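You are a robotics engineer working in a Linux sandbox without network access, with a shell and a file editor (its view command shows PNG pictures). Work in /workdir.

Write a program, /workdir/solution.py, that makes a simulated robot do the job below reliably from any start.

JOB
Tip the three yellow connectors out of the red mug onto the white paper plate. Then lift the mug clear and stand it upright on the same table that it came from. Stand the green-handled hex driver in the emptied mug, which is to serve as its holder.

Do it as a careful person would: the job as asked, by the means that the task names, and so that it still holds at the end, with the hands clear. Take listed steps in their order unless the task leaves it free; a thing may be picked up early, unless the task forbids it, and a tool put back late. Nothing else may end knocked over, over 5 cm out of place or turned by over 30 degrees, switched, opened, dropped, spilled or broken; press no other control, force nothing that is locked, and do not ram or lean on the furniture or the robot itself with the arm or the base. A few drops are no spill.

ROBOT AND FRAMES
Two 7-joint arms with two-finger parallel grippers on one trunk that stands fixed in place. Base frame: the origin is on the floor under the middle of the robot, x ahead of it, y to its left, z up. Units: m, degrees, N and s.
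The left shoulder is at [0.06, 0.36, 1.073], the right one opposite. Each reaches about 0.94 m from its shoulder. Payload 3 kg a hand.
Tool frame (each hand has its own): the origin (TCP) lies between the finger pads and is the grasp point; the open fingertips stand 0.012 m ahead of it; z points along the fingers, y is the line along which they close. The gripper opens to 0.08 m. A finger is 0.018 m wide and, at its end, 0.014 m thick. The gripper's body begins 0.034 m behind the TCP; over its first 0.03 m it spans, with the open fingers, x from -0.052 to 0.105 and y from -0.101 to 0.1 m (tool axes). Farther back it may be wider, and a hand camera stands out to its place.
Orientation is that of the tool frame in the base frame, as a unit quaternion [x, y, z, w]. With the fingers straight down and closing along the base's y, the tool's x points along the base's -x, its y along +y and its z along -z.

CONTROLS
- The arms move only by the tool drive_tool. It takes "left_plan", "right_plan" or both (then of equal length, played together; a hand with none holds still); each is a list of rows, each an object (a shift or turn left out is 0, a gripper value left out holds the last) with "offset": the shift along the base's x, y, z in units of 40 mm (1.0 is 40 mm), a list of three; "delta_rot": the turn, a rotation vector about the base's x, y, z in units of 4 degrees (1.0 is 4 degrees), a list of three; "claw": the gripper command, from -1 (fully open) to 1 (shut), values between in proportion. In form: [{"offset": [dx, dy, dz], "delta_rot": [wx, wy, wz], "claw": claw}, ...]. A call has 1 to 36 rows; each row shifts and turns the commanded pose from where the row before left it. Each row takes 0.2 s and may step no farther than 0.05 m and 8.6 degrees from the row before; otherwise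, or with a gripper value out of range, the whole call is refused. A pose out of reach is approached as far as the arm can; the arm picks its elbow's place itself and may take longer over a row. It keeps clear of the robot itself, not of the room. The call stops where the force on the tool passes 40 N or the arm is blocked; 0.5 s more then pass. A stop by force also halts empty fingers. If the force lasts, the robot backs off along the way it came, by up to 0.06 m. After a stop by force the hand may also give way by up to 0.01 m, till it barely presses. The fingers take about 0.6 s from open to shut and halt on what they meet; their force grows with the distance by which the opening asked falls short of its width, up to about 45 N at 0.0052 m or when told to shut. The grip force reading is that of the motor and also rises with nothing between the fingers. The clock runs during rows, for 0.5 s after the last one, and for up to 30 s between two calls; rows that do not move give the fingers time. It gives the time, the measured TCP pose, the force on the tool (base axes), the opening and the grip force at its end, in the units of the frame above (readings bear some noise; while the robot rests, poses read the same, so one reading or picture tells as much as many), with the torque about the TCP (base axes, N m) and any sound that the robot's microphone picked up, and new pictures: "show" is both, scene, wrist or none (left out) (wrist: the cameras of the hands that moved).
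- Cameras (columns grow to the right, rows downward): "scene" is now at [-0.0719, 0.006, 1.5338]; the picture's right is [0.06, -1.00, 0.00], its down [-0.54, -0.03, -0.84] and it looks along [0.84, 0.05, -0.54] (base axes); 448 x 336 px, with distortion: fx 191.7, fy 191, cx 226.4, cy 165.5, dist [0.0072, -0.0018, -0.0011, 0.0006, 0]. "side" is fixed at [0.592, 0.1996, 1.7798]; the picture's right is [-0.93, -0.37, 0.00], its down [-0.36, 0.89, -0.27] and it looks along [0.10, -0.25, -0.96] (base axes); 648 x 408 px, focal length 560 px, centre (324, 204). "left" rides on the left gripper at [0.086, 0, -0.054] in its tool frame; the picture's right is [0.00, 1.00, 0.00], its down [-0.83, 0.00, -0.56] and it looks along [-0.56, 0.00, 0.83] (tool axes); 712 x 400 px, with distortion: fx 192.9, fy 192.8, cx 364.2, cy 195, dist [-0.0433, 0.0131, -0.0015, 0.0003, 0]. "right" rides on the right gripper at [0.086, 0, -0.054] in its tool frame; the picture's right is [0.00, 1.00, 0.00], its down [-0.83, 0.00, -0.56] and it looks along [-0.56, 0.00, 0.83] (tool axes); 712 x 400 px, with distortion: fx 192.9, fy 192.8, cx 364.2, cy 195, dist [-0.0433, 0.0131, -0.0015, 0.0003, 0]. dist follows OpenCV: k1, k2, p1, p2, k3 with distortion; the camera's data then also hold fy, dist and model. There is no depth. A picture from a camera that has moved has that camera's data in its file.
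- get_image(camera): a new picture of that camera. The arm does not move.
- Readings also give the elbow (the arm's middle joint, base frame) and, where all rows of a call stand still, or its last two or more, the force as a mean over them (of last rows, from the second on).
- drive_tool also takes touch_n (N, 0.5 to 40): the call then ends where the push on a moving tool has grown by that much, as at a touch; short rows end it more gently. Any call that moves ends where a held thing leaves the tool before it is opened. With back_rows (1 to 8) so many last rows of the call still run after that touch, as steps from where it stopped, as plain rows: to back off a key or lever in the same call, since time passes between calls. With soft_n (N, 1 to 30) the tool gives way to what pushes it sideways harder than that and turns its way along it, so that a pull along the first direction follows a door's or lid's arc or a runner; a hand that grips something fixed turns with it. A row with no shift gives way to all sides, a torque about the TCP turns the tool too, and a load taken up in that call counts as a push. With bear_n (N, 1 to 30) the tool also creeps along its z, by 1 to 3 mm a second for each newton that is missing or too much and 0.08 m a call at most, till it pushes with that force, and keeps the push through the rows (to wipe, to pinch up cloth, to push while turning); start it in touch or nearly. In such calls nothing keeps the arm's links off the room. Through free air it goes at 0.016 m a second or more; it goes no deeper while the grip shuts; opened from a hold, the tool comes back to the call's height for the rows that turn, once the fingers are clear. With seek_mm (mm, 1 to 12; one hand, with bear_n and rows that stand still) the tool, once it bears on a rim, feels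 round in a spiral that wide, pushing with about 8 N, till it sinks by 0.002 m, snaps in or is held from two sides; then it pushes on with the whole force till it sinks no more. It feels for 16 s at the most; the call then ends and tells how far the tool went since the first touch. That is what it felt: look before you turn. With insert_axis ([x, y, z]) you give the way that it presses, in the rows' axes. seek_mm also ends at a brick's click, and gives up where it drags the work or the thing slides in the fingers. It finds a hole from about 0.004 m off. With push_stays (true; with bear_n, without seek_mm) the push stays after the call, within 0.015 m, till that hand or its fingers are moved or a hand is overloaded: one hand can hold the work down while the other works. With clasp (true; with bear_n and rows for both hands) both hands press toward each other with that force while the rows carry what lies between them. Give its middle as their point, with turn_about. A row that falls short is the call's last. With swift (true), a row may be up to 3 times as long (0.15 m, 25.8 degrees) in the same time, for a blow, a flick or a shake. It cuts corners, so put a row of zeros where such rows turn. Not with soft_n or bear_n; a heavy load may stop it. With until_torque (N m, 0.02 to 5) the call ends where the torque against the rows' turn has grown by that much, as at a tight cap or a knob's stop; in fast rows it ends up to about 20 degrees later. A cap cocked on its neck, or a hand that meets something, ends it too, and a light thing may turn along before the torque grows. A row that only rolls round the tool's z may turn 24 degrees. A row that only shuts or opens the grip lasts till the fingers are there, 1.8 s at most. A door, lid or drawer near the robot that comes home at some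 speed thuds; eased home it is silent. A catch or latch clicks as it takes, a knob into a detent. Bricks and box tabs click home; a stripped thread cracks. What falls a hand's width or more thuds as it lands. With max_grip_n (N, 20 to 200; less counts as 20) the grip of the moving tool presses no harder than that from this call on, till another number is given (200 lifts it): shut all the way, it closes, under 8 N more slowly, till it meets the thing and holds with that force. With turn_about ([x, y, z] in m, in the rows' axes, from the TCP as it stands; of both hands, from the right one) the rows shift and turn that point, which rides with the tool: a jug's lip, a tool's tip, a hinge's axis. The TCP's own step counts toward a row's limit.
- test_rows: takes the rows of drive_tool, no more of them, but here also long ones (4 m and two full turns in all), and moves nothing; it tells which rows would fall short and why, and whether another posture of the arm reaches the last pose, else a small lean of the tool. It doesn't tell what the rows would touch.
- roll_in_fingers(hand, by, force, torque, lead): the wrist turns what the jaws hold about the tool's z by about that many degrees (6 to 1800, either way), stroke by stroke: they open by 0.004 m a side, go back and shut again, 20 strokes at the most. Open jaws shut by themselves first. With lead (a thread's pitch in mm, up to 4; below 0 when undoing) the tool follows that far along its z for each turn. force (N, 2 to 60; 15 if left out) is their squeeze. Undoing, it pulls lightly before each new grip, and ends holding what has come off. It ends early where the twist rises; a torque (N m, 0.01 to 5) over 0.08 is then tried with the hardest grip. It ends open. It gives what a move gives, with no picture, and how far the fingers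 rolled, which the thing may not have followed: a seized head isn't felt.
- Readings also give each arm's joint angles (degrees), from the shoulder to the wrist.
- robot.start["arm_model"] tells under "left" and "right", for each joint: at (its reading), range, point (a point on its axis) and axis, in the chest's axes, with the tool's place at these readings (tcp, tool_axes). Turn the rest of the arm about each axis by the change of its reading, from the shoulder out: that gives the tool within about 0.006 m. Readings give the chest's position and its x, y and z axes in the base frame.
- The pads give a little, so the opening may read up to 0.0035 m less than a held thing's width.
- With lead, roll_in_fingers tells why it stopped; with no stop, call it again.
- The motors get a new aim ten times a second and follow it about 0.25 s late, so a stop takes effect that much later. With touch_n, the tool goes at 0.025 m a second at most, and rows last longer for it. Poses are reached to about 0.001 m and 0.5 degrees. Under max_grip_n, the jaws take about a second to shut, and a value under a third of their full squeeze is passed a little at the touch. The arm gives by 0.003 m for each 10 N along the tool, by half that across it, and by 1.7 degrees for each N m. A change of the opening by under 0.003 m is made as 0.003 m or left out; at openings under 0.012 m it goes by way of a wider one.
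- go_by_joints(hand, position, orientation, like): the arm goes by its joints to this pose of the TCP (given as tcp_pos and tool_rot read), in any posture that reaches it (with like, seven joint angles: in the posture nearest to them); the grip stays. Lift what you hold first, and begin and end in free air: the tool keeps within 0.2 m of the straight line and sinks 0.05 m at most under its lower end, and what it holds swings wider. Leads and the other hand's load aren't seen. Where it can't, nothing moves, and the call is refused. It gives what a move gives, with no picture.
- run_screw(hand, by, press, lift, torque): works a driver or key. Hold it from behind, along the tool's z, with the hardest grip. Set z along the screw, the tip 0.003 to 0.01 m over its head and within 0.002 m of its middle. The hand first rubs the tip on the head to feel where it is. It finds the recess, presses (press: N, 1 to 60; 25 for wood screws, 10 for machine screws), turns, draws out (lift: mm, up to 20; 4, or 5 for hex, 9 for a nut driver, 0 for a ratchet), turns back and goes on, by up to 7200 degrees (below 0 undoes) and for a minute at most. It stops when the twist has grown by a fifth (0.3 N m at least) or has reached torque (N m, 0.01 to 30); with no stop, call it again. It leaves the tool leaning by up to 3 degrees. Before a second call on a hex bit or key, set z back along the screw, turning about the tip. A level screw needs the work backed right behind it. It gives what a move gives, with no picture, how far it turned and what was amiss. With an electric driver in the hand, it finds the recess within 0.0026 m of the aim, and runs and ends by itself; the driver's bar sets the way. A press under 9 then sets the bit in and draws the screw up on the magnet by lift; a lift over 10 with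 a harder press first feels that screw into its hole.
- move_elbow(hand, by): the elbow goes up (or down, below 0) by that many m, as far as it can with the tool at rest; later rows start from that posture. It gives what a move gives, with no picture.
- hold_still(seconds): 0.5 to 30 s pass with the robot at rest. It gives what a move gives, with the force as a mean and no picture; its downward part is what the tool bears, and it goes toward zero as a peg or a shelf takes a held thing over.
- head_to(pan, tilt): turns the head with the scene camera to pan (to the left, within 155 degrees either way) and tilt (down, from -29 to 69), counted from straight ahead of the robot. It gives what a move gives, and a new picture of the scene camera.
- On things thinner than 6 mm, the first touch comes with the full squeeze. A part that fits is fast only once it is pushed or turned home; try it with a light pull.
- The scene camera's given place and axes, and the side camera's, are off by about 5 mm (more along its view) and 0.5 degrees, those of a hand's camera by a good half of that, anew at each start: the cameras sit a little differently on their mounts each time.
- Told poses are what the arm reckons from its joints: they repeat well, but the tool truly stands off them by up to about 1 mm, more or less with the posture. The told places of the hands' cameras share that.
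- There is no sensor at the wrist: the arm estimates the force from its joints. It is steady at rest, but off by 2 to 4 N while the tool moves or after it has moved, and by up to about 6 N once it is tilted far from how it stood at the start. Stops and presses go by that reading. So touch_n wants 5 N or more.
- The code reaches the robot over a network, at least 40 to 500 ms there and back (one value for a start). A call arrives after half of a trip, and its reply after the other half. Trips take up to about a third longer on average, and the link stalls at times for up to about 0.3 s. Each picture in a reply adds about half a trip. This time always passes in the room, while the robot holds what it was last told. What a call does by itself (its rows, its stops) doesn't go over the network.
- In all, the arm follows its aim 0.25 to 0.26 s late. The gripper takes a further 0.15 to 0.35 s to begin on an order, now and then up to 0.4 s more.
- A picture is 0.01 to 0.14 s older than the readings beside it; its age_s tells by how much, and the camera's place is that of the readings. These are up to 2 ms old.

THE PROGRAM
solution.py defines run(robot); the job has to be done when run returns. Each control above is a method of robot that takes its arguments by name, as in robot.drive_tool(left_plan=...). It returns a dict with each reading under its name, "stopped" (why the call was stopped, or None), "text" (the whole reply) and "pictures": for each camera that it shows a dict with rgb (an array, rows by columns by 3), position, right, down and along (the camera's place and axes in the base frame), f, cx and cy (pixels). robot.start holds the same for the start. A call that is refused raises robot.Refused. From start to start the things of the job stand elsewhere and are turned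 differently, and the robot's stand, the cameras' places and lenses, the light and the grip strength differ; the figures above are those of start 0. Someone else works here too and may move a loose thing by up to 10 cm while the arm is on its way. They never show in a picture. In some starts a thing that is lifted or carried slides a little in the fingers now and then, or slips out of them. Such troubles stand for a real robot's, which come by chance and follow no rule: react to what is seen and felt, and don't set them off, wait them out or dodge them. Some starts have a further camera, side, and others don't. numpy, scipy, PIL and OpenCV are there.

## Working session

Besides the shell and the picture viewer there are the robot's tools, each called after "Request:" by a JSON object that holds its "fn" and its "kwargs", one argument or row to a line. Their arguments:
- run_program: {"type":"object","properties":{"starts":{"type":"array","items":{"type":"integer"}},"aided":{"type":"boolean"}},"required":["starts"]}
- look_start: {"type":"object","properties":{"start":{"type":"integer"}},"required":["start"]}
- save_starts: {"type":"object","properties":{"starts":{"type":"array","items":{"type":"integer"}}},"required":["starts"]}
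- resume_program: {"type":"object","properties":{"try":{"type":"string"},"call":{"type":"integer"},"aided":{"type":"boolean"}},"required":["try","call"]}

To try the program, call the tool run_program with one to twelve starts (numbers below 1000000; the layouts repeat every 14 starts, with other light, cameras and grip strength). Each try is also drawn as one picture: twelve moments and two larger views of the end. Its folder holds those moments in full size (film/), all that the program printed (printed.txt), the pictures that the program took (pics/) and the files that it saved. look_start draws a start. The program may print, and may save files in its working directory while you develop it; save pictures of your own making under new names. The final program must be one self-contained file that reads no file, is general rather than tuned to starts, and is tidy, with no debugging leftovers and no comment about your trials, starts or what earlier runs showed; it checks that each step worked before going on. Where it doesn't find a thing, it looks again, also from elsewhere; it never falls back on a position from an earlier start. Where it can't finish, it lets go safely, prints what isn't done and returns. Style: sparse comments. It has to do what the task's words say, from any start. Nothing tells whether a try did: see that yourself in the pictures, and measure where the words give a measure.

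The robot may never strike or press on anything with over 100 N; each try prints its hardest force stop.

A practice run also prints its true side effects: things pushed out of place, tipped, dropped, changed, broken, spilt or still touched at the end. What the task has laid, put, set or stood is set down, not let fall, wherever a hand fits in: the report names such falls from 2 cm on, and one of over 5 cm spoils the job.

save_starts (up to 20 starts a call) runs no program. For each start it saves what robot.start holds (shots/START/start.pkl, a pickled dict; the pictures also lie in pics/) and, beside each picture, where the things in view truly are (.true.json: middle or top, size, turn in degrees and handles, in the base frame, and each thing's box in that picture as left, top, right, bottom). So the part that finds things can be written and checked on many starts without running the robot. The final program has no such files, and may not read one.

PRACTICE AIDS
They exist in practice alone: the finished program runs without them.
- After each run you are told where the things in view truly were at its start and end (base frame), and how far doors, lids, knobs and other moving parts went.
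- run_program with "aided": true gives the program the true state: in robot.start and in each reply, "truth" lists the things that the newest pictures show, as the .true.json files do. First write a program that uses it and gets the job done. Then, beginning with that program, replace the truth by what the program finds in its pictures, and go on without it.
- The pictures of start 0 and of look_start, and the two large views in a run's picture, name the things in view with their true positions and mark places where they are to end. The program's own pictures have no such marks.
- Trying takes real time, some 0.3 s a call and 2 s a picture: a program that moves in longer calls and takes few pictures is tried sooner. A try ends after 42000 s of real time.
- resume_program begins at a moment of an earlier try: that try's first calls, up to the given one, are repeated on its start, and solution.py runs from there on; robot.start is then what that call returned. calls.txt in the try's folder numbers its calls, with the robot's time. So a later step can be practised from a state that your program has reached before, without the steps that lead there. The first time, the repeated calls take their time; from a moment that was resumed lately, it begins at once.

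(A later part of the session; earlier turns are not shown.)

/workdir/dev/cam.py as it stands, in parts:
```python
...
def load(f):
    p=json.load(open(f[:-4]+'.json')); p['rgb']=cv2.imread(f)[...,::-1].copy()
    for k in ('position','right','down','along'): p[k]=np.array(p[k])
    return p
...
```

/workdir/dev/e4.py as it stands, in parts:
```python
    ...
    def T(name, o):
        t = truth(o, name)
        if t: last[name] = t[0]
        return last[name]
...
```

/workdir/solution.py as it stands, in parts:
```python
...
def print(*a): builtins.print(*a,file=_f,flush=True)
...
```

Request:
{"fn": "run_program", "kwargs": {
  "starts": [2,3,6,9,10,11,12,13,14,15,16,17],
  "aided": true
}}

```text
start 2: the program ran to its end; ended at 71 s after 32 calls; force stops 0; side effects: none; picture: runs/006_start2/film.png
truly, at the start (base frame, m): mug middle [0.642, 0.02, 0.787], turned 180.0 degrees; paper plate middle [0.676, -0.209, 0.749], turned 0.0 degrees; power connector middle [0.646, 0.012, 0.751], turned 0.0 degrees; power connector middle [0.674, 0.012, 0.751], turned 0.0 degrees; power connector middle [0.66, 0.035, 0.751], turned 0.0 degrees; second window-side table top top [0.925, 0.363, 0.74], turned -88.0 degrees; hex driver middle [0.818, 0.191, 0.748], turned 125.0 degrees
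truly, at the end (base frame, m): mug middle [0.643, 0.02, 0.787], turned 180.0 degrees; paper plate middle [0.676, -0.21, 0.749], turned 0.0 degrees; power connector middle [0.662, -0.227, 0.749], turned 85.0 degrees; power connector middle [0.664, -0.271, 0.749], turned 169.0 degrees; power connector middle [0.678, -0.214, 0.753], turned -99.0 degrees; second window-side table top top [0.925, 0.363, 0.74], turned -88.0 degrees; hex driver middle [0.818, 0.191, 0.748], turned 125.0 degrees; tool pouch middle [0.887, -0.027, 0.791], turned 90.0 degrees

start 3: the program ran to its end; ended at 66 s after 30 calls; force stops 0; side effects: none; picture: runs/006_start3/film.png
truly, at the start (base frame, m): mug middle [0.642, 0.07, 0.787], turned 180.0 degrees; paper plate middle [0.664, -0.185, 0.749], turned 85.0 degrees; power connector middle [0.646, 0.062, 0.751], turned 0.0 degrees; power connector middle [0.674, 0.062, 0.751], turned 0.0 degrees; power connector middle [0.66, 0.085, 0.751], turned 0.0 degrees; second window-side table top top [0.925, 0.413, 0.74], turned -88.0 degrees; hex driver middle [0.813, 0.389, 0.748], turned 129.0 degrees
truly, at the end (base frame, m): mug middle [0.638, 0.068, 0.787], turned -179.0 degrees; paper plate middle [0.664, -0.185, 0.749], turned 85.0 degrees; power connector middle [0.683, -0.243, 0.749], turned 129.0 degrees; power connector middle [0.628, -0.206, 0.749], turned 91.0 degrees; power connector middle [0.629, -0.226, 0.749], turned -120.0 degrees; second window-side table top top [0.925, 0.413, 0.74], turned -88.0 degrees; hex driver middle [0.813, 0.389, 0.748], turned 129.0 degrees; tool pouch middle [0.887, 0.023, 0.791], turned 90.0 degrees; carbon frame middle [1.042, 0.292, 0.744], turned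 30.0 degrees; slim can middle [0.782, 0.566, 0.807], turned 55.0 degrees

start 6: the program ran to its end; ended at 86 s after 33 calls; force stops 0; side effects: none; picture: runs/006_start6/film.png
truly, at the start (base frame, m): mug middle [0.642, 0.02, 0.787], turned 180.0 degrees; paper plate middle [0.685, -0.198, 0.749], turned 99.0 degrees; power connector middle [0.646, 0.012, 0.751], turned 0.0 degrees; power connector middle [0.674, 0.012, 0.751], turned 0.0 degrees; power connector middle [0.66, 0.035, 0.751], turned 0.0 degrees; second window-side table top top [0.925, 0.363, 0.74], turned -88.0 degrees; hex driver middle [0.608, 0.324, 0.748], turned -62.0 degrees; slim can middle [0.782, 0.516, 0.807], turned 55.0 degrees
truly, at the end (base frame, m): mug middle [0.643, 0.02, 0.787], turned 180.0 degrees; paper plate middle [0.685, -0.198, 0.749], turned 99.0 degrees; power connector middle [0.679, -0.231, 0.749], turned 84.0 degrees; power connector middle [0.674, -0.215, 0.753], turned -122.0 degrees; power connector middle [0.642, -0.244, 0.749], turned 42.0 degrees; second window-side table top top [0.925, 0.363, 0.74], turned -88.0 degrees; hex driver middle [0.668, 0.007, 0.82], turned 113.0 degrees; tool pouch middle [0.887, -0.027, 0.791], turned 90.0 degrees

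start 9: the program ran to its end; ended at 82 s after 32 calls; force stops 0; side effects: none; picture: runs/006_start9/film.png
truly, at the start (base frame, m): mug middle [0.642, 0.07, 0.787], turned 180.0 degrees; paper plate middle [0.662, -0.206, 0.749], turned 4.0 degrees; power connector middle [0.646, 0.062, 0.751], turned 0.0 degrees; power connector middle [0.674, 0.062, 0.751], turned 0.0 degrees; power connector middle [0.66, 0.085, 0.751], turned 0.0 degrees; second window-side table top top [0.925, 0.413, 0.74], turned -88.0 degrees; hex driver middle [0.79, 0.397, 0.748], turned 42.0 degrees
truly, at the end (base frame, m): mug middle [0.643, 0.069, 0.787], turned 180.0 degrees; paper plate middle [0.662, -0.206, 0.749], turned 3.0 degrees; power connector middle [0.655, -0.268, 0.749], turned 89.0 degrees; power connector middle [0.654, -0.225, 0.753], turned 79.0 degrees; power connector middle [0.654, -0.241, 0.753], turned 107.0 degrees; second window-side table top top [0.925, 0.413, 0.74], turned -88.0 degrees; hex driver middle [0.668, 0.055, 0.82], turned 111.0 degrees; tool pouch middle [0.887, 0.023, 0.791], turned 90.0 degrees

start 10: the program ran to its end; ended at 93 s after 32 calls; force stops 0; side effects: none; picture: runs/006_start10/film.png
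truly, at the start (base frame, m): mug middle [0.692, 0.07, 0.787], turned 180.0 degrees; paper plate middle [0.748, -0.133, 0.749], turned 3.0 degrees; power connector middle [0.696, 0.062, 0.751], turned 0.0 degrees; power connector middle [0.71, 0.085, 0.751], turned 0.0 degrees; second window-side table top top [0.975, 0.413, 0.74], turned -88.0 degrees; hex driver middle [0.84, 0.206, 0.748], turned 13.0 degrees
truly, at the end (base frame, m): mug middle [0.693, 0.07, 0.787], turned 180.0 degrees; paper plate middle [0.748, -0.133, 0.749], turned 3.0 degrees; power connector middle [0.729, -0.191, 0.749], turned 55.0 degrees; power connector middle [0.742, -0.137, 0.753], turned 79.0 degrees; power connector middle [0.754, -0.176, 0.753], turned 79.0 degrees; second window-side table top top [0.975, 0.413, 0.74], turned -88.0 degrees; hex driver middle [0.718, 0.056, 0.82], turned 113.0 degrees; tool pouch middle [0.937, 0.023, 0.791], turned 90.0 degrees

start 11: the program ran to its end; ended at 94 s after 34 calls; force stops 0; side effects: none; picture: runs/006_start11/film.png
truly, at the start (base frame, m): mug middle [0.642, 0.02, 0.787], turned 180.0 degrees; paper plate middle [0.727, -0.301, 0.749], turned -72.0 degrees; power connector middle [0.646, 0.012, 0.751], turned 0.0 degrees; power connector middle [0.674, 0.012, 0.751], turned 0.0 degrees; power connector middle [0.66, 0.035, 0.751], turned 0.0 degrees; second window-side table top top [0.925, 0.363, 0.74], turned -88.0 degrees; hex driver middle [0.831, 0.28, 0.748], turned -100.0 degrees; slim can middle [0.782, 0.516, 0.807], turned 55.0 degrees
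truly, at the end (base frame, m): mug middle [0.643, 0.019, 0.787], turned 179.0 degrees; paper plate middle [0.727, -0.301, 0.749], turned -72.0 degrees; power connector middle [0.705, -0.352, 0.749], turned 42.0 degrees; power connector middle [0.715, -0.299, 0.753], turned -113.0 degrees; power connector middle [0.722, -0.34, 0.749], turned 66.0 degrees; second window-side table top top [0.925, 0.363, 0.74], turned -88.0 degrees; hex driver middle [0.669, 0.006, 0.82], turned 110.0 degrees; tool pouch middle [0.887, -0.027, 0.791], turned 90.0 degrees

start 12: the program ran to its end; ended at 54 s after 27 calls; force stops 0; side effects: none; picture: runs/006_start12/film.png
truly, at the start (base frame, m): mug middle [0.642, -0.03, 0.787], turned 180.0 degrees; paper plate middle [0.7, -0.296, 0.749], turned -90.0 degrees; power connector middle [0.646, -0.038, 0.751], turned 0.0 degrees; power connector middle [0.674, -0.038, 0.751], turned 0.0 degrees; power connector middle [0.66, -0.015, 0.751], turned 0.0 degrees; second window-side table top top [0.925, 0.313, 0.74], turned -88.0 degrees; hex driver middle [0.837, 0.125, 0.748], turned 43.0 degrees; tool pouch middle [0.887, -0.077, 0.791], turned 90.0 degrees
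truly, at the end (base frame, m): mug middle [0.643, -0.028, 0.787], turned -180.0 degrees; paper plate middle [0.7, -0.296, 0.749], turned -90.0 degrees; power connector middle [0.674, -0.322, 0.749], turned 143.0 degrees; power connector middle [0.725, -0.318, 0.749], turned 51.0 degrees; power connector middle [0.681, -0.302, 0.749], turned -114.0 degrees; second window-side table top top [0.925, 0.313, 0.74], turned -88.0 degrees; hex driver middle [0.837, 0.124, 0.748], turned 40.0 degrees; tool pouch middle [0.887, -0.077, 0.791], turned 90.0 degrees

start 13: the program ran to its end; ended at 83 s after 32 calls; force stops 0; side effects: none; picture: runs/006_start13/film.png
truly, at the start (base frame, m): mug middle [0.642, 0.02, 0.787], turned 180.0 degrees; paper plate middle [0.678, -0.297, 0.749], turned 165.0 degrees; power connector middle [0.646, 0.012, 0.751], turned 0.0 degrees; power connector middle [0.674, 0.012, 0.751], turned 0.0 degrees; power connector middle [0.66, 0.035, 0.751], turned 0.0 degrees; second window-side table top top [0.925, 0.363, 0.74], turned -88.0 degrees; hex driver middle [0.742, 0.219, 0.748], turned 40.0 degrees
truly, at the end (base frame, m): mug middle [0.643, 0.02, 0.787], turned 179.0 degrees; paper plate middle [0.678, -0.297, 0.749], turned 165.0 degrees; power connector middle [0.653, -0.355, 0.749], turned 63.0 degrees; power connector middle [0.69, -0.326, 0.753], turned 109.0 degrees; power connector middle [0.662, -0.303, 0.749], turned -144.0 degrees; second window-side table top top [0.925, 0.363, 0.74], turned -88.0 degrees; hex driver middle [0.668, 0.006, 0.82], turned 113.0 degrees; tool pouch middle [0.887, -0.027, 0.791], turned 90.0 degrees

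start 14: the program ran to its end; ended at 87 s after 33 calls; force stops 0; side effects: none; picture: runs/006_start14/film.png
truly, at the start (base frame, m): mug middle [0.692, 0.07, 0.787], turned 180.0 degrees; paper plate middle [0.712, -0.14, 0.749], turned -76.0 degrees; power connector middle [0.696, 0.062, 0.751], turned 0.0 degrees; power connector middle [0.724, 0.062, 0.751], turned 0.0 degrees; power connector middle [0.71, 0.085, 0.751], turned 0.0 degrees; second window-side table top top [0.975, 0.413, 0.74], turned -88.0 degrees; hex driver middle [0.811, 0.21, 0.748], turned -59.0 degrees; slim can middle [0.832, 0.566, 0.807], turned 55.0 degrees
truly, at the end (base frame, m): mug middle [0.693, 0.07, 0.787], turned 180.0 degrees; paper plate middle [0.712, -0.14, 0.749], turned -76.0 degrees; power connector middle [0.693, -0.155, 0.753], turned -115.0 degrees; power connector middle [0.718, -0.169, 0.749], turned -141.0 degrees; power connector middle [0.704, -0.144, 0.749], turned 129.0 degrees; second window-side table top top [0.975, 0.413, 0.74], turned -88.0 degrees; hex driver middle [0.717, 0.056, 0.82], turned 114.0 degrees; tool pouch middle [0.937, 0.023, 0.791], turned 90.0 degrees

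start 15: the program ran to its end; ended at 106 s after 35 calls; force stops 0; side effects: none; picture: runs/006_start15/film.png
truly, at the start (base frame, m): mug middle [0.642, -0.03, 0.787], turned 180.0 degrees; paper plate middle [0.735, -0.366, 0.749], turned 95.0 degrees; power connector middle [0.646, -0.038, 0.751], turned 0.0 degrees; power connector middle [0.674, -0.038, 0.751], turned 0.0 degrees; power connector middle [0.66, -0.015, 0.751], turned 0.0 degrees; second window-side table top top [0.925, 0.313, 0.74], turned -88.0 degrees; hex driver middle [0.762, 0.095, 0.748], turned 143.0 degrees
truly, at the end (base frame, m): mug middle [0.606, -0.063, 0.787], turned 176.0 degrees; paper plate middle [0.735, -0.366, 0.749], turned 95.0 degrees; power connector middle [0.609, -0.064, 0.755], turned 70.0 degrees; power connector middle [0.637, -0.048, 0.755], turned 30.0 degrees; power connector middle [0.62, -0.037, 0.755], turned -83.0 degrees; second window-side table top top [0.925, 0.313, 0.74], turned -88.0 degrees; hex driver middle [0.631, -0.082, 0.824], turned 106.0 degrees; tool pouch middle [0.887, -0.077, 0.791], turned 90.0 degrees

start 16: the program ran to its end; ended at 69 s after 30 calls; force stops 0; side effects: none; picture: runs/006_start16/film.png
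truly, at the start (base frame, m): mug middle [0.642, 0.02, 0.787], turned 180.0 degrees; paper plate middle [0.676, -0.209, 0.749], turned 0.0 degrees; power connector middle [0.646, 0.012, 0.751], turned 0.0 degrees; power connector middle [0.674, 0.012, 0.751], turned 0.0 degrees; power connector middle [0.66, 0.035, 0.751], turned 0.0 degrees; second window-side table top top [0.925, 0.363, 0.74], turned -88.0 degrees; hex driver middle [0.818, 0.191, 0.748], turned 125.0 degrees; slim can middle [0.782, 0.516, 0.807], turned 55.0 degrees
truly, at the end (base frame, m): mug middle [0.643, 0.02, 0.787], turned 179.0 degrees; paper plate middle [0.676, -0.209, 0.749], turned 0.0 degrees; power connector middle [0.666, -0.267, 0.753], turned -103.0 degrees; power connector middle [0.688, -0.215, 0.749], turned 73.0 degrees; power connector middle [0.649, -0.252, 0.749], turned 121.0 degrees; second window-side table top top [0.925, 0.363, 0.74], turned -88.0 degrees; hex driver middle [0.818, 0.191, 0.748], turned 125.0 degrees; tool pouch middle [0.887, -0.027, 0.791], turned 90.0 degrees

start 17: the program ran to its end; ended at 63 s after 30 calls; force stops 0; side effects: none; picture: runs/006_start17/film.png
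truly, at the start (base frame, m): mug middle [0.642, 0.07, 0.787], turned 180.0 degrees; paper plate middle [0.664, -0.185, 0.749], turned 85.0 degrees; power connector middle [0.646, 0.062, 0.751], turned 0.0 degrees; power connector middle [0.674, 0.062, 0.751], turned 0.0 degrees; power connector middle [0.66, 0.085, 0.751], turned 0.0 degrees; second window-side table top top [0.925, 0.413, 0.74], turned -88.0 degrees; hex driver middle [0.813, 0.389, 0.748], turned 129.0 degrees
truly, at the end (base frame, m): mug middle [0.65, 0.069, 0.787], turned 179.0 degrees; paper plate middle [0.664, -0.185, 0.749], turned 85.0 degrees; power connector middle [0.678, -0.236, 0.749], turned 68.0 degrees; power connector middle [0.64, -0.194, 0.749], turned -91.0 degrees; power connector middle [0.626, -0.22, 0.753], turned 63.0 degrees; second window-side table top top [0.925, 0.413, 0.74], turned -88.0 degrees; hex driver middle [0.813, 0.389, 0.748], turned 129.0 degrees; tool pouch middle [0.887, 0.023, 0.791], turned 90.0 degrees; carbon frame middle [1.042, 0.292, 0.744], turned 30.0 degrees; slim can middle [0.782, 0.566, 0.807], turned 55.0 degrees; build sheet middle [1.052, -0.067, 0.74], its own corners [[0.877, -0.019, 0.74], [0.949, -0.217, 0.74], [1.228, -0.115, 0.741], [1.156, 0.082, 0.74]], 100% lying open
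```

Request:
{"fn": "save_starts", "kwargs": {
  "starts": [14,15,16,17,18,19,20,21,22,23,24,25,26,27,28,29,30,31,32,33]
}}

```text
shots/14: start.pkl, pics/000_scene.true.json, pics/000_right.true.json, pics/000_left.true.json, pics/000_side.true.json
shots/15: start.pkl, pics/000_scene.true.json, pics/000_right.true.json, pics/000_left.true.json, pics/000_side.true.json
shots/16: start.pkl, pics/000_scene.true.json, pics/000_right.true.json, pics/000_left.true.json, pics/000_side.true.json
shots/17: start.pkl, pics/000_scene.true.json, pics/000_right.true.json, pics/000_left.true.json, pics/000_side.true.json
shots/18: start.pkl, pics/000_scene.true.json, pics/000_right.true.json, pics/000_left.true.json, pics/000_side.true.json
shots/19: start.pkl, pics/000_scene.true.json, pics/000_right.true.json, pics/000_left.true.json, pics/000_side.true.json
shots/20: start.pkl, pics/000_scene.true.json, pics/000_right.true.json, pics/000_left.true.json, pics/000_side.true.json
shots/21: start.pkl, pics/000_scene.true.json, pics/000_right.true.json, pics/000_left.true.json, pics/000_side.true.json
shots/22: start.pkl, pics/000_scene.true.json, pics/000_right.true.json, pics/000_left.true.json, pics/000_side.true.json
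shots/23: start.pkl, pics/000_scene.true.json, pics/000_right.true.json, pics/000_left.true.json, pics/000_side.true.json
shots/24: start.pkl, pics/000_scene.true.json, pics/000_right.true.json, pics/000_left.true.json, pics/000_side.true.json
shots/25: start.pkl, pics/000_scene.true.json, pics/000_right.true.json, pics/000_left.true.json, pics/000_side.true.json
shots/26: start.pkl, pics/000_scene.true.json, pics/000_right.true.json, pics/000_left.true.json, pics/000_side.true.json
shots/27: start.pkl, pics/000_scene.true.json, pics/000_right.true.json, pics/000_left.true.json, pics/000_side.true.json
shots/28: start.pkl, pics/000_scene.true.json, pics/000_right.true.json, pics/000_left.true.json, pics/000_side.true.json
shots/29: start.pkl, pics/000_scene.true.json, pics/000_right.true.json, pics/000_left.true.json, pics/000_side.true.json
shots/30: start.pkl, pics/000_scene.true.json, pics/000_right.true.json, pics/000_left.true.json, pics/000_side.true.json
shots/31: start.pkl, pics/000_scene.true.json, pics/000_right.true.json, pics/000_left.true.json, pics/000_side.true.json
shots/32: start.pkl, pics/000_scene.true.json, pics/000_right.true.json, pics/000_left.true.json, pics/000_side.true.json
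shots/33: start.pkl, pics/000_scene.true.json, pics/000_right.true.json, pics/000_left.true.json, pics/000_side.true.json
```

```bash
cd /workdir; ls runs/006_start2; for s in 2 3 6 9 10 11 12 13 14 15 16 17; do echo "== $s"; grep -hE "moved|STOP|left the|conn|grip 0.01" $(find runs/006_start$s -name log.txt) | cut -c1-150 | head -7; done; sed -n 1,9p $(find runs/006_start15 -name log.txt) | cut -c1-170
```

```text
calls.txt
film
film.png
log.txt
pics
printed.txt
solution.py
== 2
grip 0.0139 36.4 None
conn [[-14, -18, 0], [-12, -62, 0], [2, -5, 4]]
STOP None 0.012002912522053629 [1.8, 71.7, 34.5, 38.9, -33.5, 75.5, -208.9]
STOP None 0.06610940182643633 [2.1, 84.3, 52.8, 26.8, -53.6, 79.4, -209.9]
== 3
grip 0.0139 22.1 None
conn [[19, -58, 0], [-36, -21, 0], [-35, -41, 0]]
STOP None 0.055709129255584654 [-29.6, 91.9, 84.9, 50.8, -88.2, 84.7, -208.8]
== 6
grip 0.0138 36.1 None
conn [[-6, -33, 0], [-11, -17, 4], [-43, -46, 0]]
grip 0.0163 35.6 None
== 9
grip 0.0137 38.6 None
conn [[-7, -62, 0], [-8, -19, 4], [-8, -35, 4]]
grip 0.0163 39.4 None
== 10
grip 0.0137 35.9 None
conn [[-19, -58, 0], [6, -43, 4]]
grip 0.0163 35.9 None
== 11
grip 0.0139 43.9 None
conn [[-22, -51, 0], [-12, 2, 4], [-5, -39, 0]]
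grip 0.0161 44.5 None
== 12
grip 0.0136 44.7 None
conn [[-26, -26, 0], [25, -22, 0], [-19, -6, 0]]
grip 0.0163 45.1 None
49s lift w=0.0000 [-49  -1  55] [0.837, 0.124, 0.748] 40.0 0 stopped in row 3 (left hand): the held thing left the tool; the commanded pose is now the
== 13
grip 0.0137 31.9 None
conn [[-25, -58, 0], [12, -29, 4], [-16, -6, 0]]
grip 0.0163 31.5 None
== 14
grip 0.0137 19.3 None
conn [[-19, -15, 4], [6, -29, 0], [-8, -4, 0]]
grip 0.0163 19.4 None
== 15
grip 0.0138 32.0 None
19s carry w=0.0000 [-62   0  71] [0.607, -0.065, 0.787] 167.0 0 stopped in row 7 (right hand): the held thing left the tool; the commanded pose is now
conn [[-122, 318, 6], [-105, 312, 6], [-110, 325, 6]]
STOP None 0.0033060550509633386 [10.7, -7.3, -0.2, 143.5, -147.7, 14.5, -25.1]
grip 0.0163 31.9 None
== 16
grip 0.0137 26.2 None
conn [[-10, -58, 4], [12, -6, 0], [-27, -43, 0]]
STOP None 0.013301901876534648 [3.0, 70.7, 30.7, 39.2, -29.9, 75.2, -209.1]
STOP None 0.05754921487306807 [2.7, 84.0, 48.5, 27.2, -49.8, 77.7, -209.9]
== 17
grip 0.0139 30.4 None
conn [[14, -51, 0], [-24, -9, 0], [-38, -35, 4]]
STOP None 0.05280421768664772 [-29.5, 92.7, 85.8, 50.5, -88.9, 84.9, -208.8]
13s at w=0.0400 [ 7  0 51] [0.642, -0.03, 0.787] 180.0 0   
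grip 0.0138 32.0 None
16s lift w=0.0138 [ 7  0 51] [0.641, -0.03, 0.817] 179.0 0   
19s carry w=0.0000 [-62   0  71] [0.607, -0.065, 0.787] 167.0 0 stopped in row 7 (right hand): the held thing left the tool; the commanded pose is now the  
22s tilt w=0.0000 [-157   32  117] [0.607, -0.065, 0.787] 167.0 0   
25s tilt w=0.0000 [-114  128  254] [0.607, -0.065, 0.787] 167.0 0   
29s pour w=0.0000 [-46 127 306] [0.607, -0.065, 0.787] 167.0 0   
conn [[-122, 318, 6], [-105, 312, 6], [-110, 325, 6]]
32s back w=0.0000 [-153   45  117] [0.607, -0.065, 0.787] 167.0 0   
```

```bash
cd /workdir
cat > dev/f1.py <<'E'
import pickle,numpy as np,cv2
ims=[]
for s,c in [(0,'left'),(2,'left'),(4,'left'),(5,'left'),(8,'left'),(8,'right'),(10,'left'),(12,'right')]:
    d=pickle.load(open(f'shots/{s}/start.pkl','rb')); im=d['pictures'][c]['rgb'][...,::-1]
    t=np.hstack([im[235:325,225:310],im[235:325,425:510]])
    ims.append(cv2.resize(t,None,fx=4,fy=4,interpolation=cv2.INTER_CUBIC))
cv2.imwrite('view/a.png',np.vstack([np.hstack(ims[i:i+2]) for i in range(0,6,2)]))
for s in range(0,34,4):
    d=pickle.load(open(f'shots/{s}/start.pkl','rb'))
    print(s,list(d['pictures']),[(p['f'],p['cx'],p['cy'],p['dist'][:2].tolist()) for c,p in d['pictures'].items() if c in('left','right')])
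E
python3 dev/f1.py
```

```text
0 ['scene', 'right', 'left', 'side'] [(192.9, 364.2, 195.0, [-0.0433, 0.0131]), (192.9, 364.2, 195.0, [-0.0433, 0.0131])]
4 ['scene', 'right', 'left', 'side'] [(192.9, 364.2, 195.0, [-0.0433, 0.0131]), (192.9, 364.2, 195.0, [-0.0433, 0.0131])]
8 ['scene', 'right', 'left', 'side'] [(192.9, 364.2, 195.0, [-0.0433, 0.0131]), (192.9, 364.2, 195.0, [-0.0433, 0.0131])]
12 ['scene', 'right', 'left', 'side'] [(192.9, 364.2, 195.0, [-0.0433, 0.0131]), (192.9, 364.2, 195.0, [-0.0433, 0.0131])]
16 ['scene', 'right', 'left', 'side'] [(192.9, 364.2, 195.0, [-0.0433, 0.0131]), (192.9, 364.2, 195.0, [-0.0433, 0.0131])]
20 ['scene', 'right', 'left', 'side'] [(192.9, 364.2, 195.0, [-0.0433, 0.0131]), (192.9, 364.2, 195.0, [-0.0433, 0.0131])]
24 ['scene', 'right', 'left', 'side'] [(192.9, 364.2, 195.0, [-0.0433, 0.0131]), (192.9, 364.2, 195.0, [-0.0433, 0.0131])]
28 ['scene', 'right', 'left', 'side'] [(192.9, 364.2, 195.0, [-0.0433, 0.0131]), (192.9, 364.2, 195.0, [-0.0433, 0.0131])]
32 ['scene', 'right', 'left', 'side'] [(192.9, 364.2, 195.0, [-0.0433, 0.0131]), (192.9, 364.2, 195.0, [-0.0433, 0.0131])]
```

View /workdir/view/a.png

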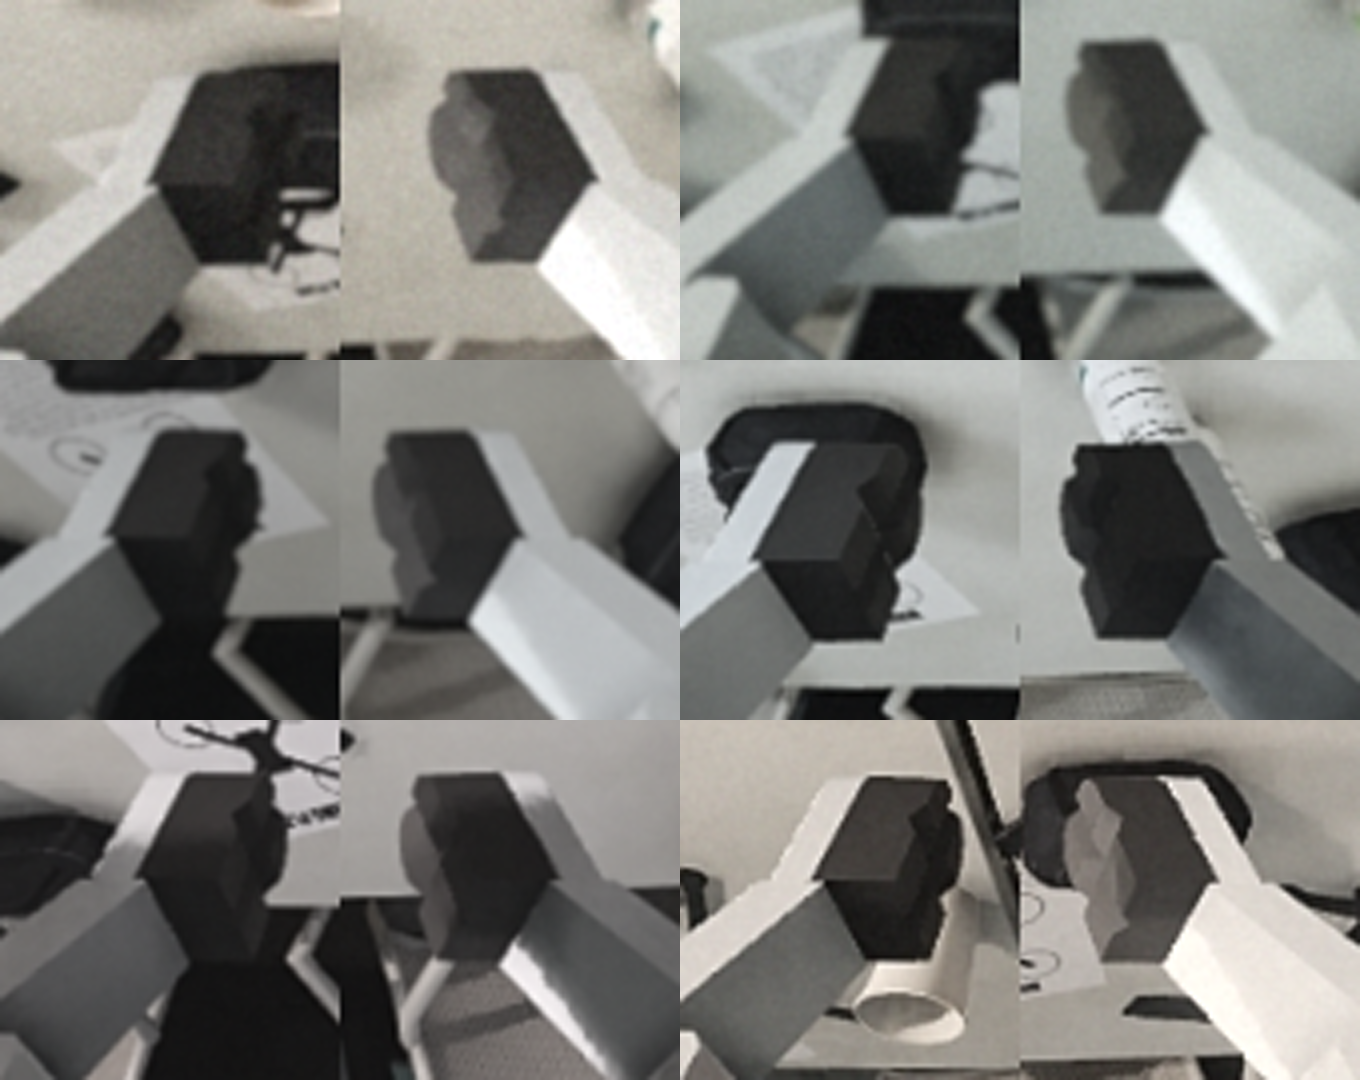

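```bash
cd /workdir; mkdir -p src; cat > src/a_geometry.py <<'E'
"""Tip the connectors from the mug onto the plate, stand the mug down, stand the hex driver in it."""
import itertools

import cv2
import numpy as np
from scipy.optimize import least_squares, minimize
from scipy.spatial.transform import Rotation

X, Y, Z = np.eye(3)
DOWN = np.diag([-1.0, 1.0, -1.0])

# Mug frame: origin under the middle of its foot, z toward the mouth, handle toward -x.
MUG_R, MUG_H, MUG_FLOOR, MOUTH_R = 0.039, 0.095, 0.007, 0.0365
HANDLE = np.array([(-0.040, 0.072), (-0.046, 0.077), (-0.054, 0.079), (-0.065, 0.075), (-0.0715, 0.065),
                   (-0.073, 0.055), (-0.070, 0.042), (-0.061, 0.026), (-0.051, 0.019), (-0.039, 0.015)])
PLATE_R, PLATE_H, WELL_R = 0.11, 0.018, 0.065
GRIP_R, GRIP_LENGTH, CAP_LENGTH, SHAFT_LENGTH = 0.0085, 0.085, 0.010, 0.077

# Tool frame.
CAMERA = np.array([0.086, 0.0, -0.054])
FINGERTIP = 0.0125
BODY = [((-0.027, 0.027), (-0.105, 0.105), (-0.11, -0.034)),
        ((0.075, 0.115), (-0.02, 0.02), (-0.08, -0.045)),
        ((-0.05, 0.05), (-0.05, 0.05), (-0.25, -0.11))]


def turn(axis, degrees):
    return Rotation.from_rotvec(np.radians(degrees) * np.asarray(axis, float)).as_matrix()


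def unit(vector):
    return vector / np.linalg.norm(vector)


def heading(degrees):
    return turn(Z, degrees)[:, 0]


def azimuth(vector):
    return np.degrees(np.arctan2(vector[1], vector[0]))


def wrap(degrees, middle=0.0):
    return (degrees - middle + 180) % 360 - 180 + middle


def flat_distance(a, b):
    return np.linalg.norm((np.asarray(a) - b)[..., :2], axis=-1)


def circle(radius, height=0.0, count=48):
    angles = np.linspace(0, 2 * np.pi, count, endpoint=False)
    return np.stack([radius * np.cos(angles), radius * np.sin(angles), np.full(count, height)], 1)


def box(spans, spacing=1.0):
    ticks = [np.linspace(low, high, int(abs(high - low) / spacing) + 2) for low, high in spans]
    return np.array(list(itertools.product(*ticks)))


class Pose:
    def __init__(self, position, rotation=np.eye(3)):
        self.p, self.R = np.array(position, float), rotation

    def __matmul__(self, other):
        return Pose(self.place(other.p), self.R @ other.R)

    def __add__(self, shift):
        return Pose(self.p + shift, self.R)

    def place(self, points):
        return np.asarray(points) @ self.R.T + self.p

    def inverse(self):
        return Pose(-self.R.T @ self.p, self.R.T)

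    def backed(self, distance):
        return self + -distance * self.R[:, 2]

    def tilt(self):
        return np.degrees(np.arccos(np.clip(self.R[2, 2], -1, 1)))
E
cat > src/b_view.py <<'E'


class View:
    """A white-balanced picture (white is 1) with its camera, and the hand that carries it, if any."""

    def __init__(self, picture, tool=None, opening=0.08, mount_error=np.zeros(3)):
        rgb = cv2.GaussianBlur(picture["rgb"].astype(np.float32), (0, 0), 0.6)
        pale = rgb[(np.ptp(rgb, axis=2) < 0.3 * rgb.max(2)) & (rgb.max(2) < 250)]
        level = pale.mean(1)
        self.rgb = rgb / np.median(pale[level > 0.6 * np.percentile(level, 97)], axis=0)
        self.grey = self.rgb.mean(2)
        self.axes = np.array([picture["right"], picture["down"], picture["along"]], float)
        self.focal = np.array([picture["f"], picture.get("fy", picture["f"])])
        self.centre = np.array([picture["cx"], picture["cy"]])
        self.lens = np.array(picture.get("dist", np.zeros(5)), float)
        self.eye = np.array(picture["position"], float)
        self.tool = tool
        self.open = np.ones(self.grey.shape, np.float32)
        if tool is not None:
            self.eye += tool.R @ mount_error
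            self.hide_hand(opening)

    def hide_hand(self, opening):
        parts = [box(BODY[0], 0.02) * [0.8, 1, 1]]
        for side in (-1, 1):
            inner = side * opening / 2
            parts.append(box([(-0.01, 0.01), (inner, inner + side * 0.015), (-0.007, 0.013)]))
            parts.append(box([(-0.011, 0.011), (inner + side * 0.008, inner + side * 0.026), (-0.036, -0.005)]))
        for part in parts:
            pixels = self.project(self.tool.place(part))
            pixels = pixels[np.abs(pixels).max(1) < 2000]
            cv2.fillConvexPoly(self.open, cv2.convexHull(pixels.round().astype(np.int32)), 0)

    def project(self, points):
        local = (np.asarray(points) - self.eye) @ self.axes.T
        depth = np.maximum(local[..., 2], 1e-4)
        x, y = local[..., 0] / depth, local[..., 1] / depth
        k1, k2, p1, p2, k3 = self.lens
        r2 = np.minimum(x * x + y * y, 5.0)
        gain = 1 + r2 * (k1 + r2 * (k2 + r2 * k3))
        xy = np.clip(x * y, -2.5, 2.5)
        bent = np.stack([x * gain + 2 * p1 * xy + p2 * (r2 + 2 * np.minimum(x * x, 5.0)),
                         y * gain + 2 * p2 * xy + p1 * (r2 + 2 * np.minimum(y * y, 5.0))], -1)
        return np.clip(bent * self.focal + self.centre, -3000, 3000)

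    def ray(self, pixel):
        raw = ((np.asarray(pixel, float) - self.centre) / self.focal).reshape(1, 1, 2)
        return unit(np.append(cv2.undistortPoints(raw, np.eye(3), self.lens), 1) @ self.axes)

    def on_level(self, pixel, height):
        ray = self.ray(pixel)
        return self.eye + ray * (height - self.eye[2]) / min(ray[2], -1e-3)

    def sample(self, image, points):
        pixels = self.project(points).astype(np.float32)
        rows = pixels.reshape(-1, pixels.shape[-2], 2)
        values = cv2.remap(image.astype(np.float32), rows, None, cv2.INTER_LINEAR)
        return values.reshape(pixels.shape[:-1] + image.shape[2:])

    def red(self):
        r, g, b = np.moveaxis(self.rgb, 2, 0)
        return (r > 1.7 * np.maximum(g, b)) & (r - np.maximum(g, b) > 0.12)

    def redness(self):
        """Share of each pixel that is red, scaled by the strongest red near it."""
        r, g, b = np.moveaxis(self.rgb, 2, 0)
        chroma = np.maximum(r - g - np.abs(g - b) - 0.02, 0)
        strongest = np.maximum(cv2.dilate(chroma, np.ones((5, 5))), 0.12)
        return np.clip(2.2 * chroma / strongest - 0.55, 0, 1)

    def green(self):
        r, g, b = np.moveaxis(self.rgb, 2, 0)
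        return (g - np.maximum(r, b) > 0.025 + 0.13 * g) & (self.open > 0)

    def yellow(self):
        r, g, b = np.moveaxis(self.rgb, 2, 0)
        return (g - b > 0.025 + 0.38 * g) & (g > 0.58 * r) & (g < 1.02 * r) & (self.open > 0)


def blobs(mask, least):
    """Area and middle pixel of each patch of a mask, the largest first."""
    _, _, stats, middles = cv2.connectedComponentsWithStats(mask.astype(np.uint8))
    found = [(area, middle) for area, middle in zip(stats[1:, 4], middles[1:]) if area >= least]
    return sorted(found, key=lambda blob: -blob[0])
E
cat > dev/data.py <<'E'
import pickle,json,glob,sys,numpy as np
def src(*names):
    g={}
    for f in sorted(glob.glob('/workdir/src/*.py')):
        if not names or f.split('/')[-1][0] in names: exec(compile(open(f).read(),f,'exec'),g)
    return g
def start(s):
    d=pickle.load(open(f'/workdir/shots/{s}/start.pkl','rb')); th={}
    for f in glob.glob(f'/workdir/shots/{s}/pics/*.true.json'):
        for t in json.load(open(f))['things']: th[t['name']]=t
    return d,th
def picture(f):
    import cv2
    p=json.load(open(f[:-4]+'.json')); p['rgb']=cv2.imread(f)[...,::-1].copy(); return p
def tool_of(p,g):
    from scipy.spatial.transform import Rotation
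    A=np.array([p['right'],p['down'],p['along']]); s,c=0.5613,0.8276
    B=np.array([[0,1,0],[-c,0,-s],[-s,0,c]]); R=Rotation.from_matrix(A.T@B).as_matrix()
    return g['Pose'](np.array(p['position'])-R@[0.0865,0,-0.0535],R)
E
cat > dev/f2.py <<'E'
from data import *
globals().update(src('a','b'))
def outline(P,w):
    x,t,z0,z1,dy,x2=P
    pts=[];nrm=[]
    for s in(-1,1):
        yi=s*(w/2+dy); yo=s*(w/2+t)
        c=np.array([(x,yo,z1),(x,yi,z1),(-x2,yi,z1),(-x2,yi,z0),(-x2,yo,z0),(x,yo,z0)])
        pts.append(c)
    return pts
def score(v,e,P,gap=1.5):
    tot=0
    for c in outline(P,0.08):
        px=v.project(v.tool.place(c-e)); d=np.roll(px,-1,0)-px
        n=np.stack([d[:,1],-d[:,0]],1); n/=np.linalg.norm(n,axis=1)[:,None]
        n*=np.sign(((px+d/2-px.mean(0))*n).sum(1))[:,None]
        q=px[:,None]+np.linspace(.15,.85,8)[None,:,None]*d[:,None]
        f=lambda a: cv2.remap(v.grey,a.astype(np.float32),None,cv2.INTER_LINEAR)
        o,i=f(q+gap*n[:,None]),f(q-gap*n[:,None])
        tot+=(((o-i)/(o+i+0.1)).mean(1)*[1,0.3,0.3,1,1,1]).sum()
    return tot
V=[]
for s in range(34):
    d,th=start(s)
    for h in('left','right'):
        V.append(View(d['pictures'][h],Pose(d[h+'_tcp_pos'],Rotation.from_quat(d[h+'_tool_rot']).as_matrix())))
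P=np.array([0.009,0.007,-0.006,0.012,0.0,0.009])
grid=box([(-.008,.008)]*3,0.0021)
E=[grid[np.argmax([score(v,e,P,2.5) for e in grid])] for v in V]
for it in range(4):
    E=[minimize(lambda e:-score(v,e/1000,P),e*1000,method='Nelder-Mead',options=dict(initial_simplex=e*1000+np.vstack([np.zeros(3),np.eye(3)]),xatol=.05,fatol=1e-3)).x/1000 for v,e in zip(V,E)]
    E=np.array(E); m=E.mean(0); print('mean',(m*1000).round(2),'sd',(E.std(0)*1000).round(2),np.round(sorted(score(v,e,P) for v,e in zip(V,E))[:5],2))
    E-=m
    P=minimize(lambda p:-sum(score(v,e,p/1000) for v,e in zip(V,E)),P*1000,method='Nelder-Mead',options=dict(initial_simplex=P*1000+np.vstack([np.zeros(6),np.eye(6)]),xatol=.05,fatol=1e-2)).x/1000
    print((P*1000).round(2))
pickle.dump(E,open('E.pkl','wb'))
ims=[]
for v,e in list(zip(V,E))[:24]:
    im=cv2.resize((np.clip(v.rgb[...,::-1]*200,0,255)).astype(np.uint8),None,fx=2,fy=2)
    for c in outline(P,0.08): cv2.polylines(im,[((v.project(v.tool.place(c-e))+.5)*2-.5).round().astype(np.int32)],True,(0,255,0))
    ims.append(np.hstack([im[470:640,470:610],im[470:640,850:990]]))
cv2.imwrite('../view/a.png',np.vstack([np.hstack(ims[i:i+4]) for i in range(0,16,4)]))
E
cd dev; time python3 f2.py
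```

```text
mean [-2.16  0.09  0.31] sd [2.52 2.08 2.99] [1.73 1.74 1.78 1.8  1.95]
[10.35  7.62 -5.63 12.15  0.22  8.18]
mean [ 0.04  0.11 -0.01] sd [2.5  2.1  3.01] [1.74 1.75 1.85 1.88 1.96]
[10.21  7.72 -5.51 12.15  0.23  8.38]
mean [ 0.03  0.11 -0.01] sd [2.47 2.1  3.  ] [1.73 1.76 1.88 1.94 1.96]
[ 9.98  7.88 -5.35 12.15  0.31  8.64]
mean [ 0.01  0.11 -0.02] sd [2.45 2.1  3.  ] [1.71 1.77 1.93 1.93 2.01]
[ 9.85  7.98 -5.22 12.19  0.41  8.81]
real	0m21.611s
user	0m20.906s
sys	0m0.743s
```

View /workdir/view/a.png

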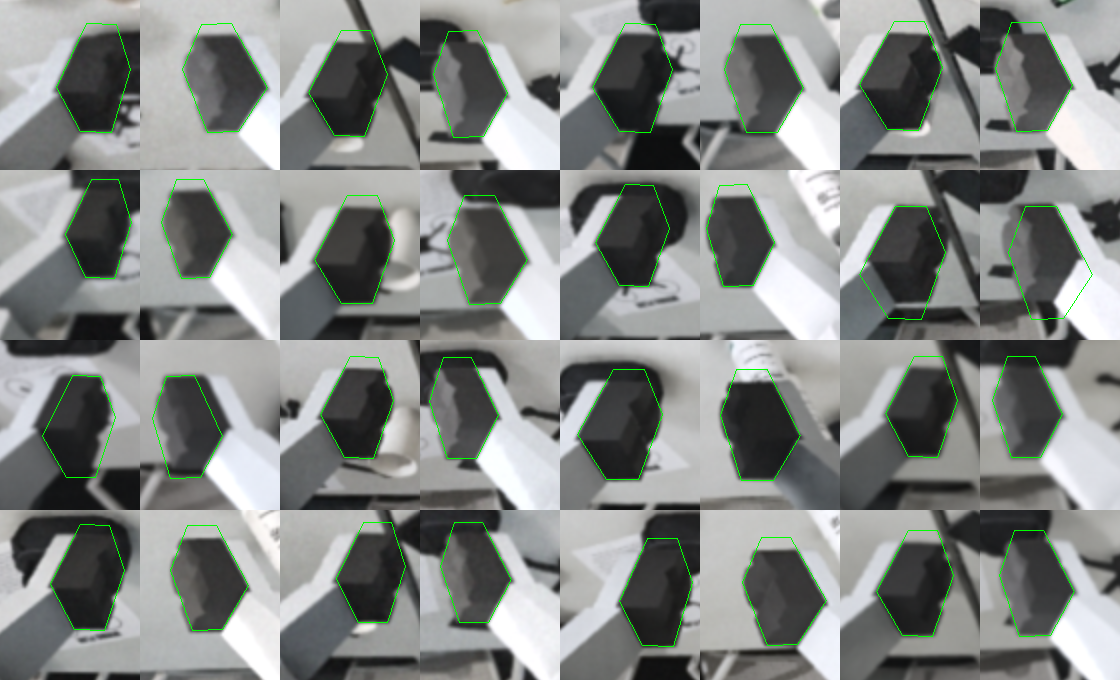

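```bash
cd /workdir/dev; sed -i 's/P=np.array(\[0.009,0.007,-0.006,0.012,0.0,0.009\])/P=np.array([0.009,0.008,-0.0058,0.009,0.0,0.009])/' f2.py; time python3 f2.py
```

```text
mean [-0.95  0.12 -0.78] sd [2.02 2.11 2.87] [2.58 2.59 2.6  2.6  2.63]
[10.92  7.67 -5.18  8.34 -0.04  7.64]
mean [-0.01  0.12 -0.02] sd [2.   2.09 2.85] [2.72 2.8  2.81 2.84 2.85]
[10.81  7.75 -5.1   8.43 -0.03  7.66]
mean [ 0.01  0.12 -0.  ] sd [2.01 2.1  2.85] [2.73 2.8  2.83 2.84 2.85]
[ 1.07e+01  7.82e+00 -5.03e+00  8.50e+00  1.00e-02  7.74e+00]
mean [0.   0.12 0.  ] sd [2.01 2.1  2.86] [2.73 2.79 2.84 2.85 2.85]
[10.62  7.86 -4.99  8.55  0.05  7.79]
real	0m22.376s
user	0m22.022s
sys	0m0.544s
```

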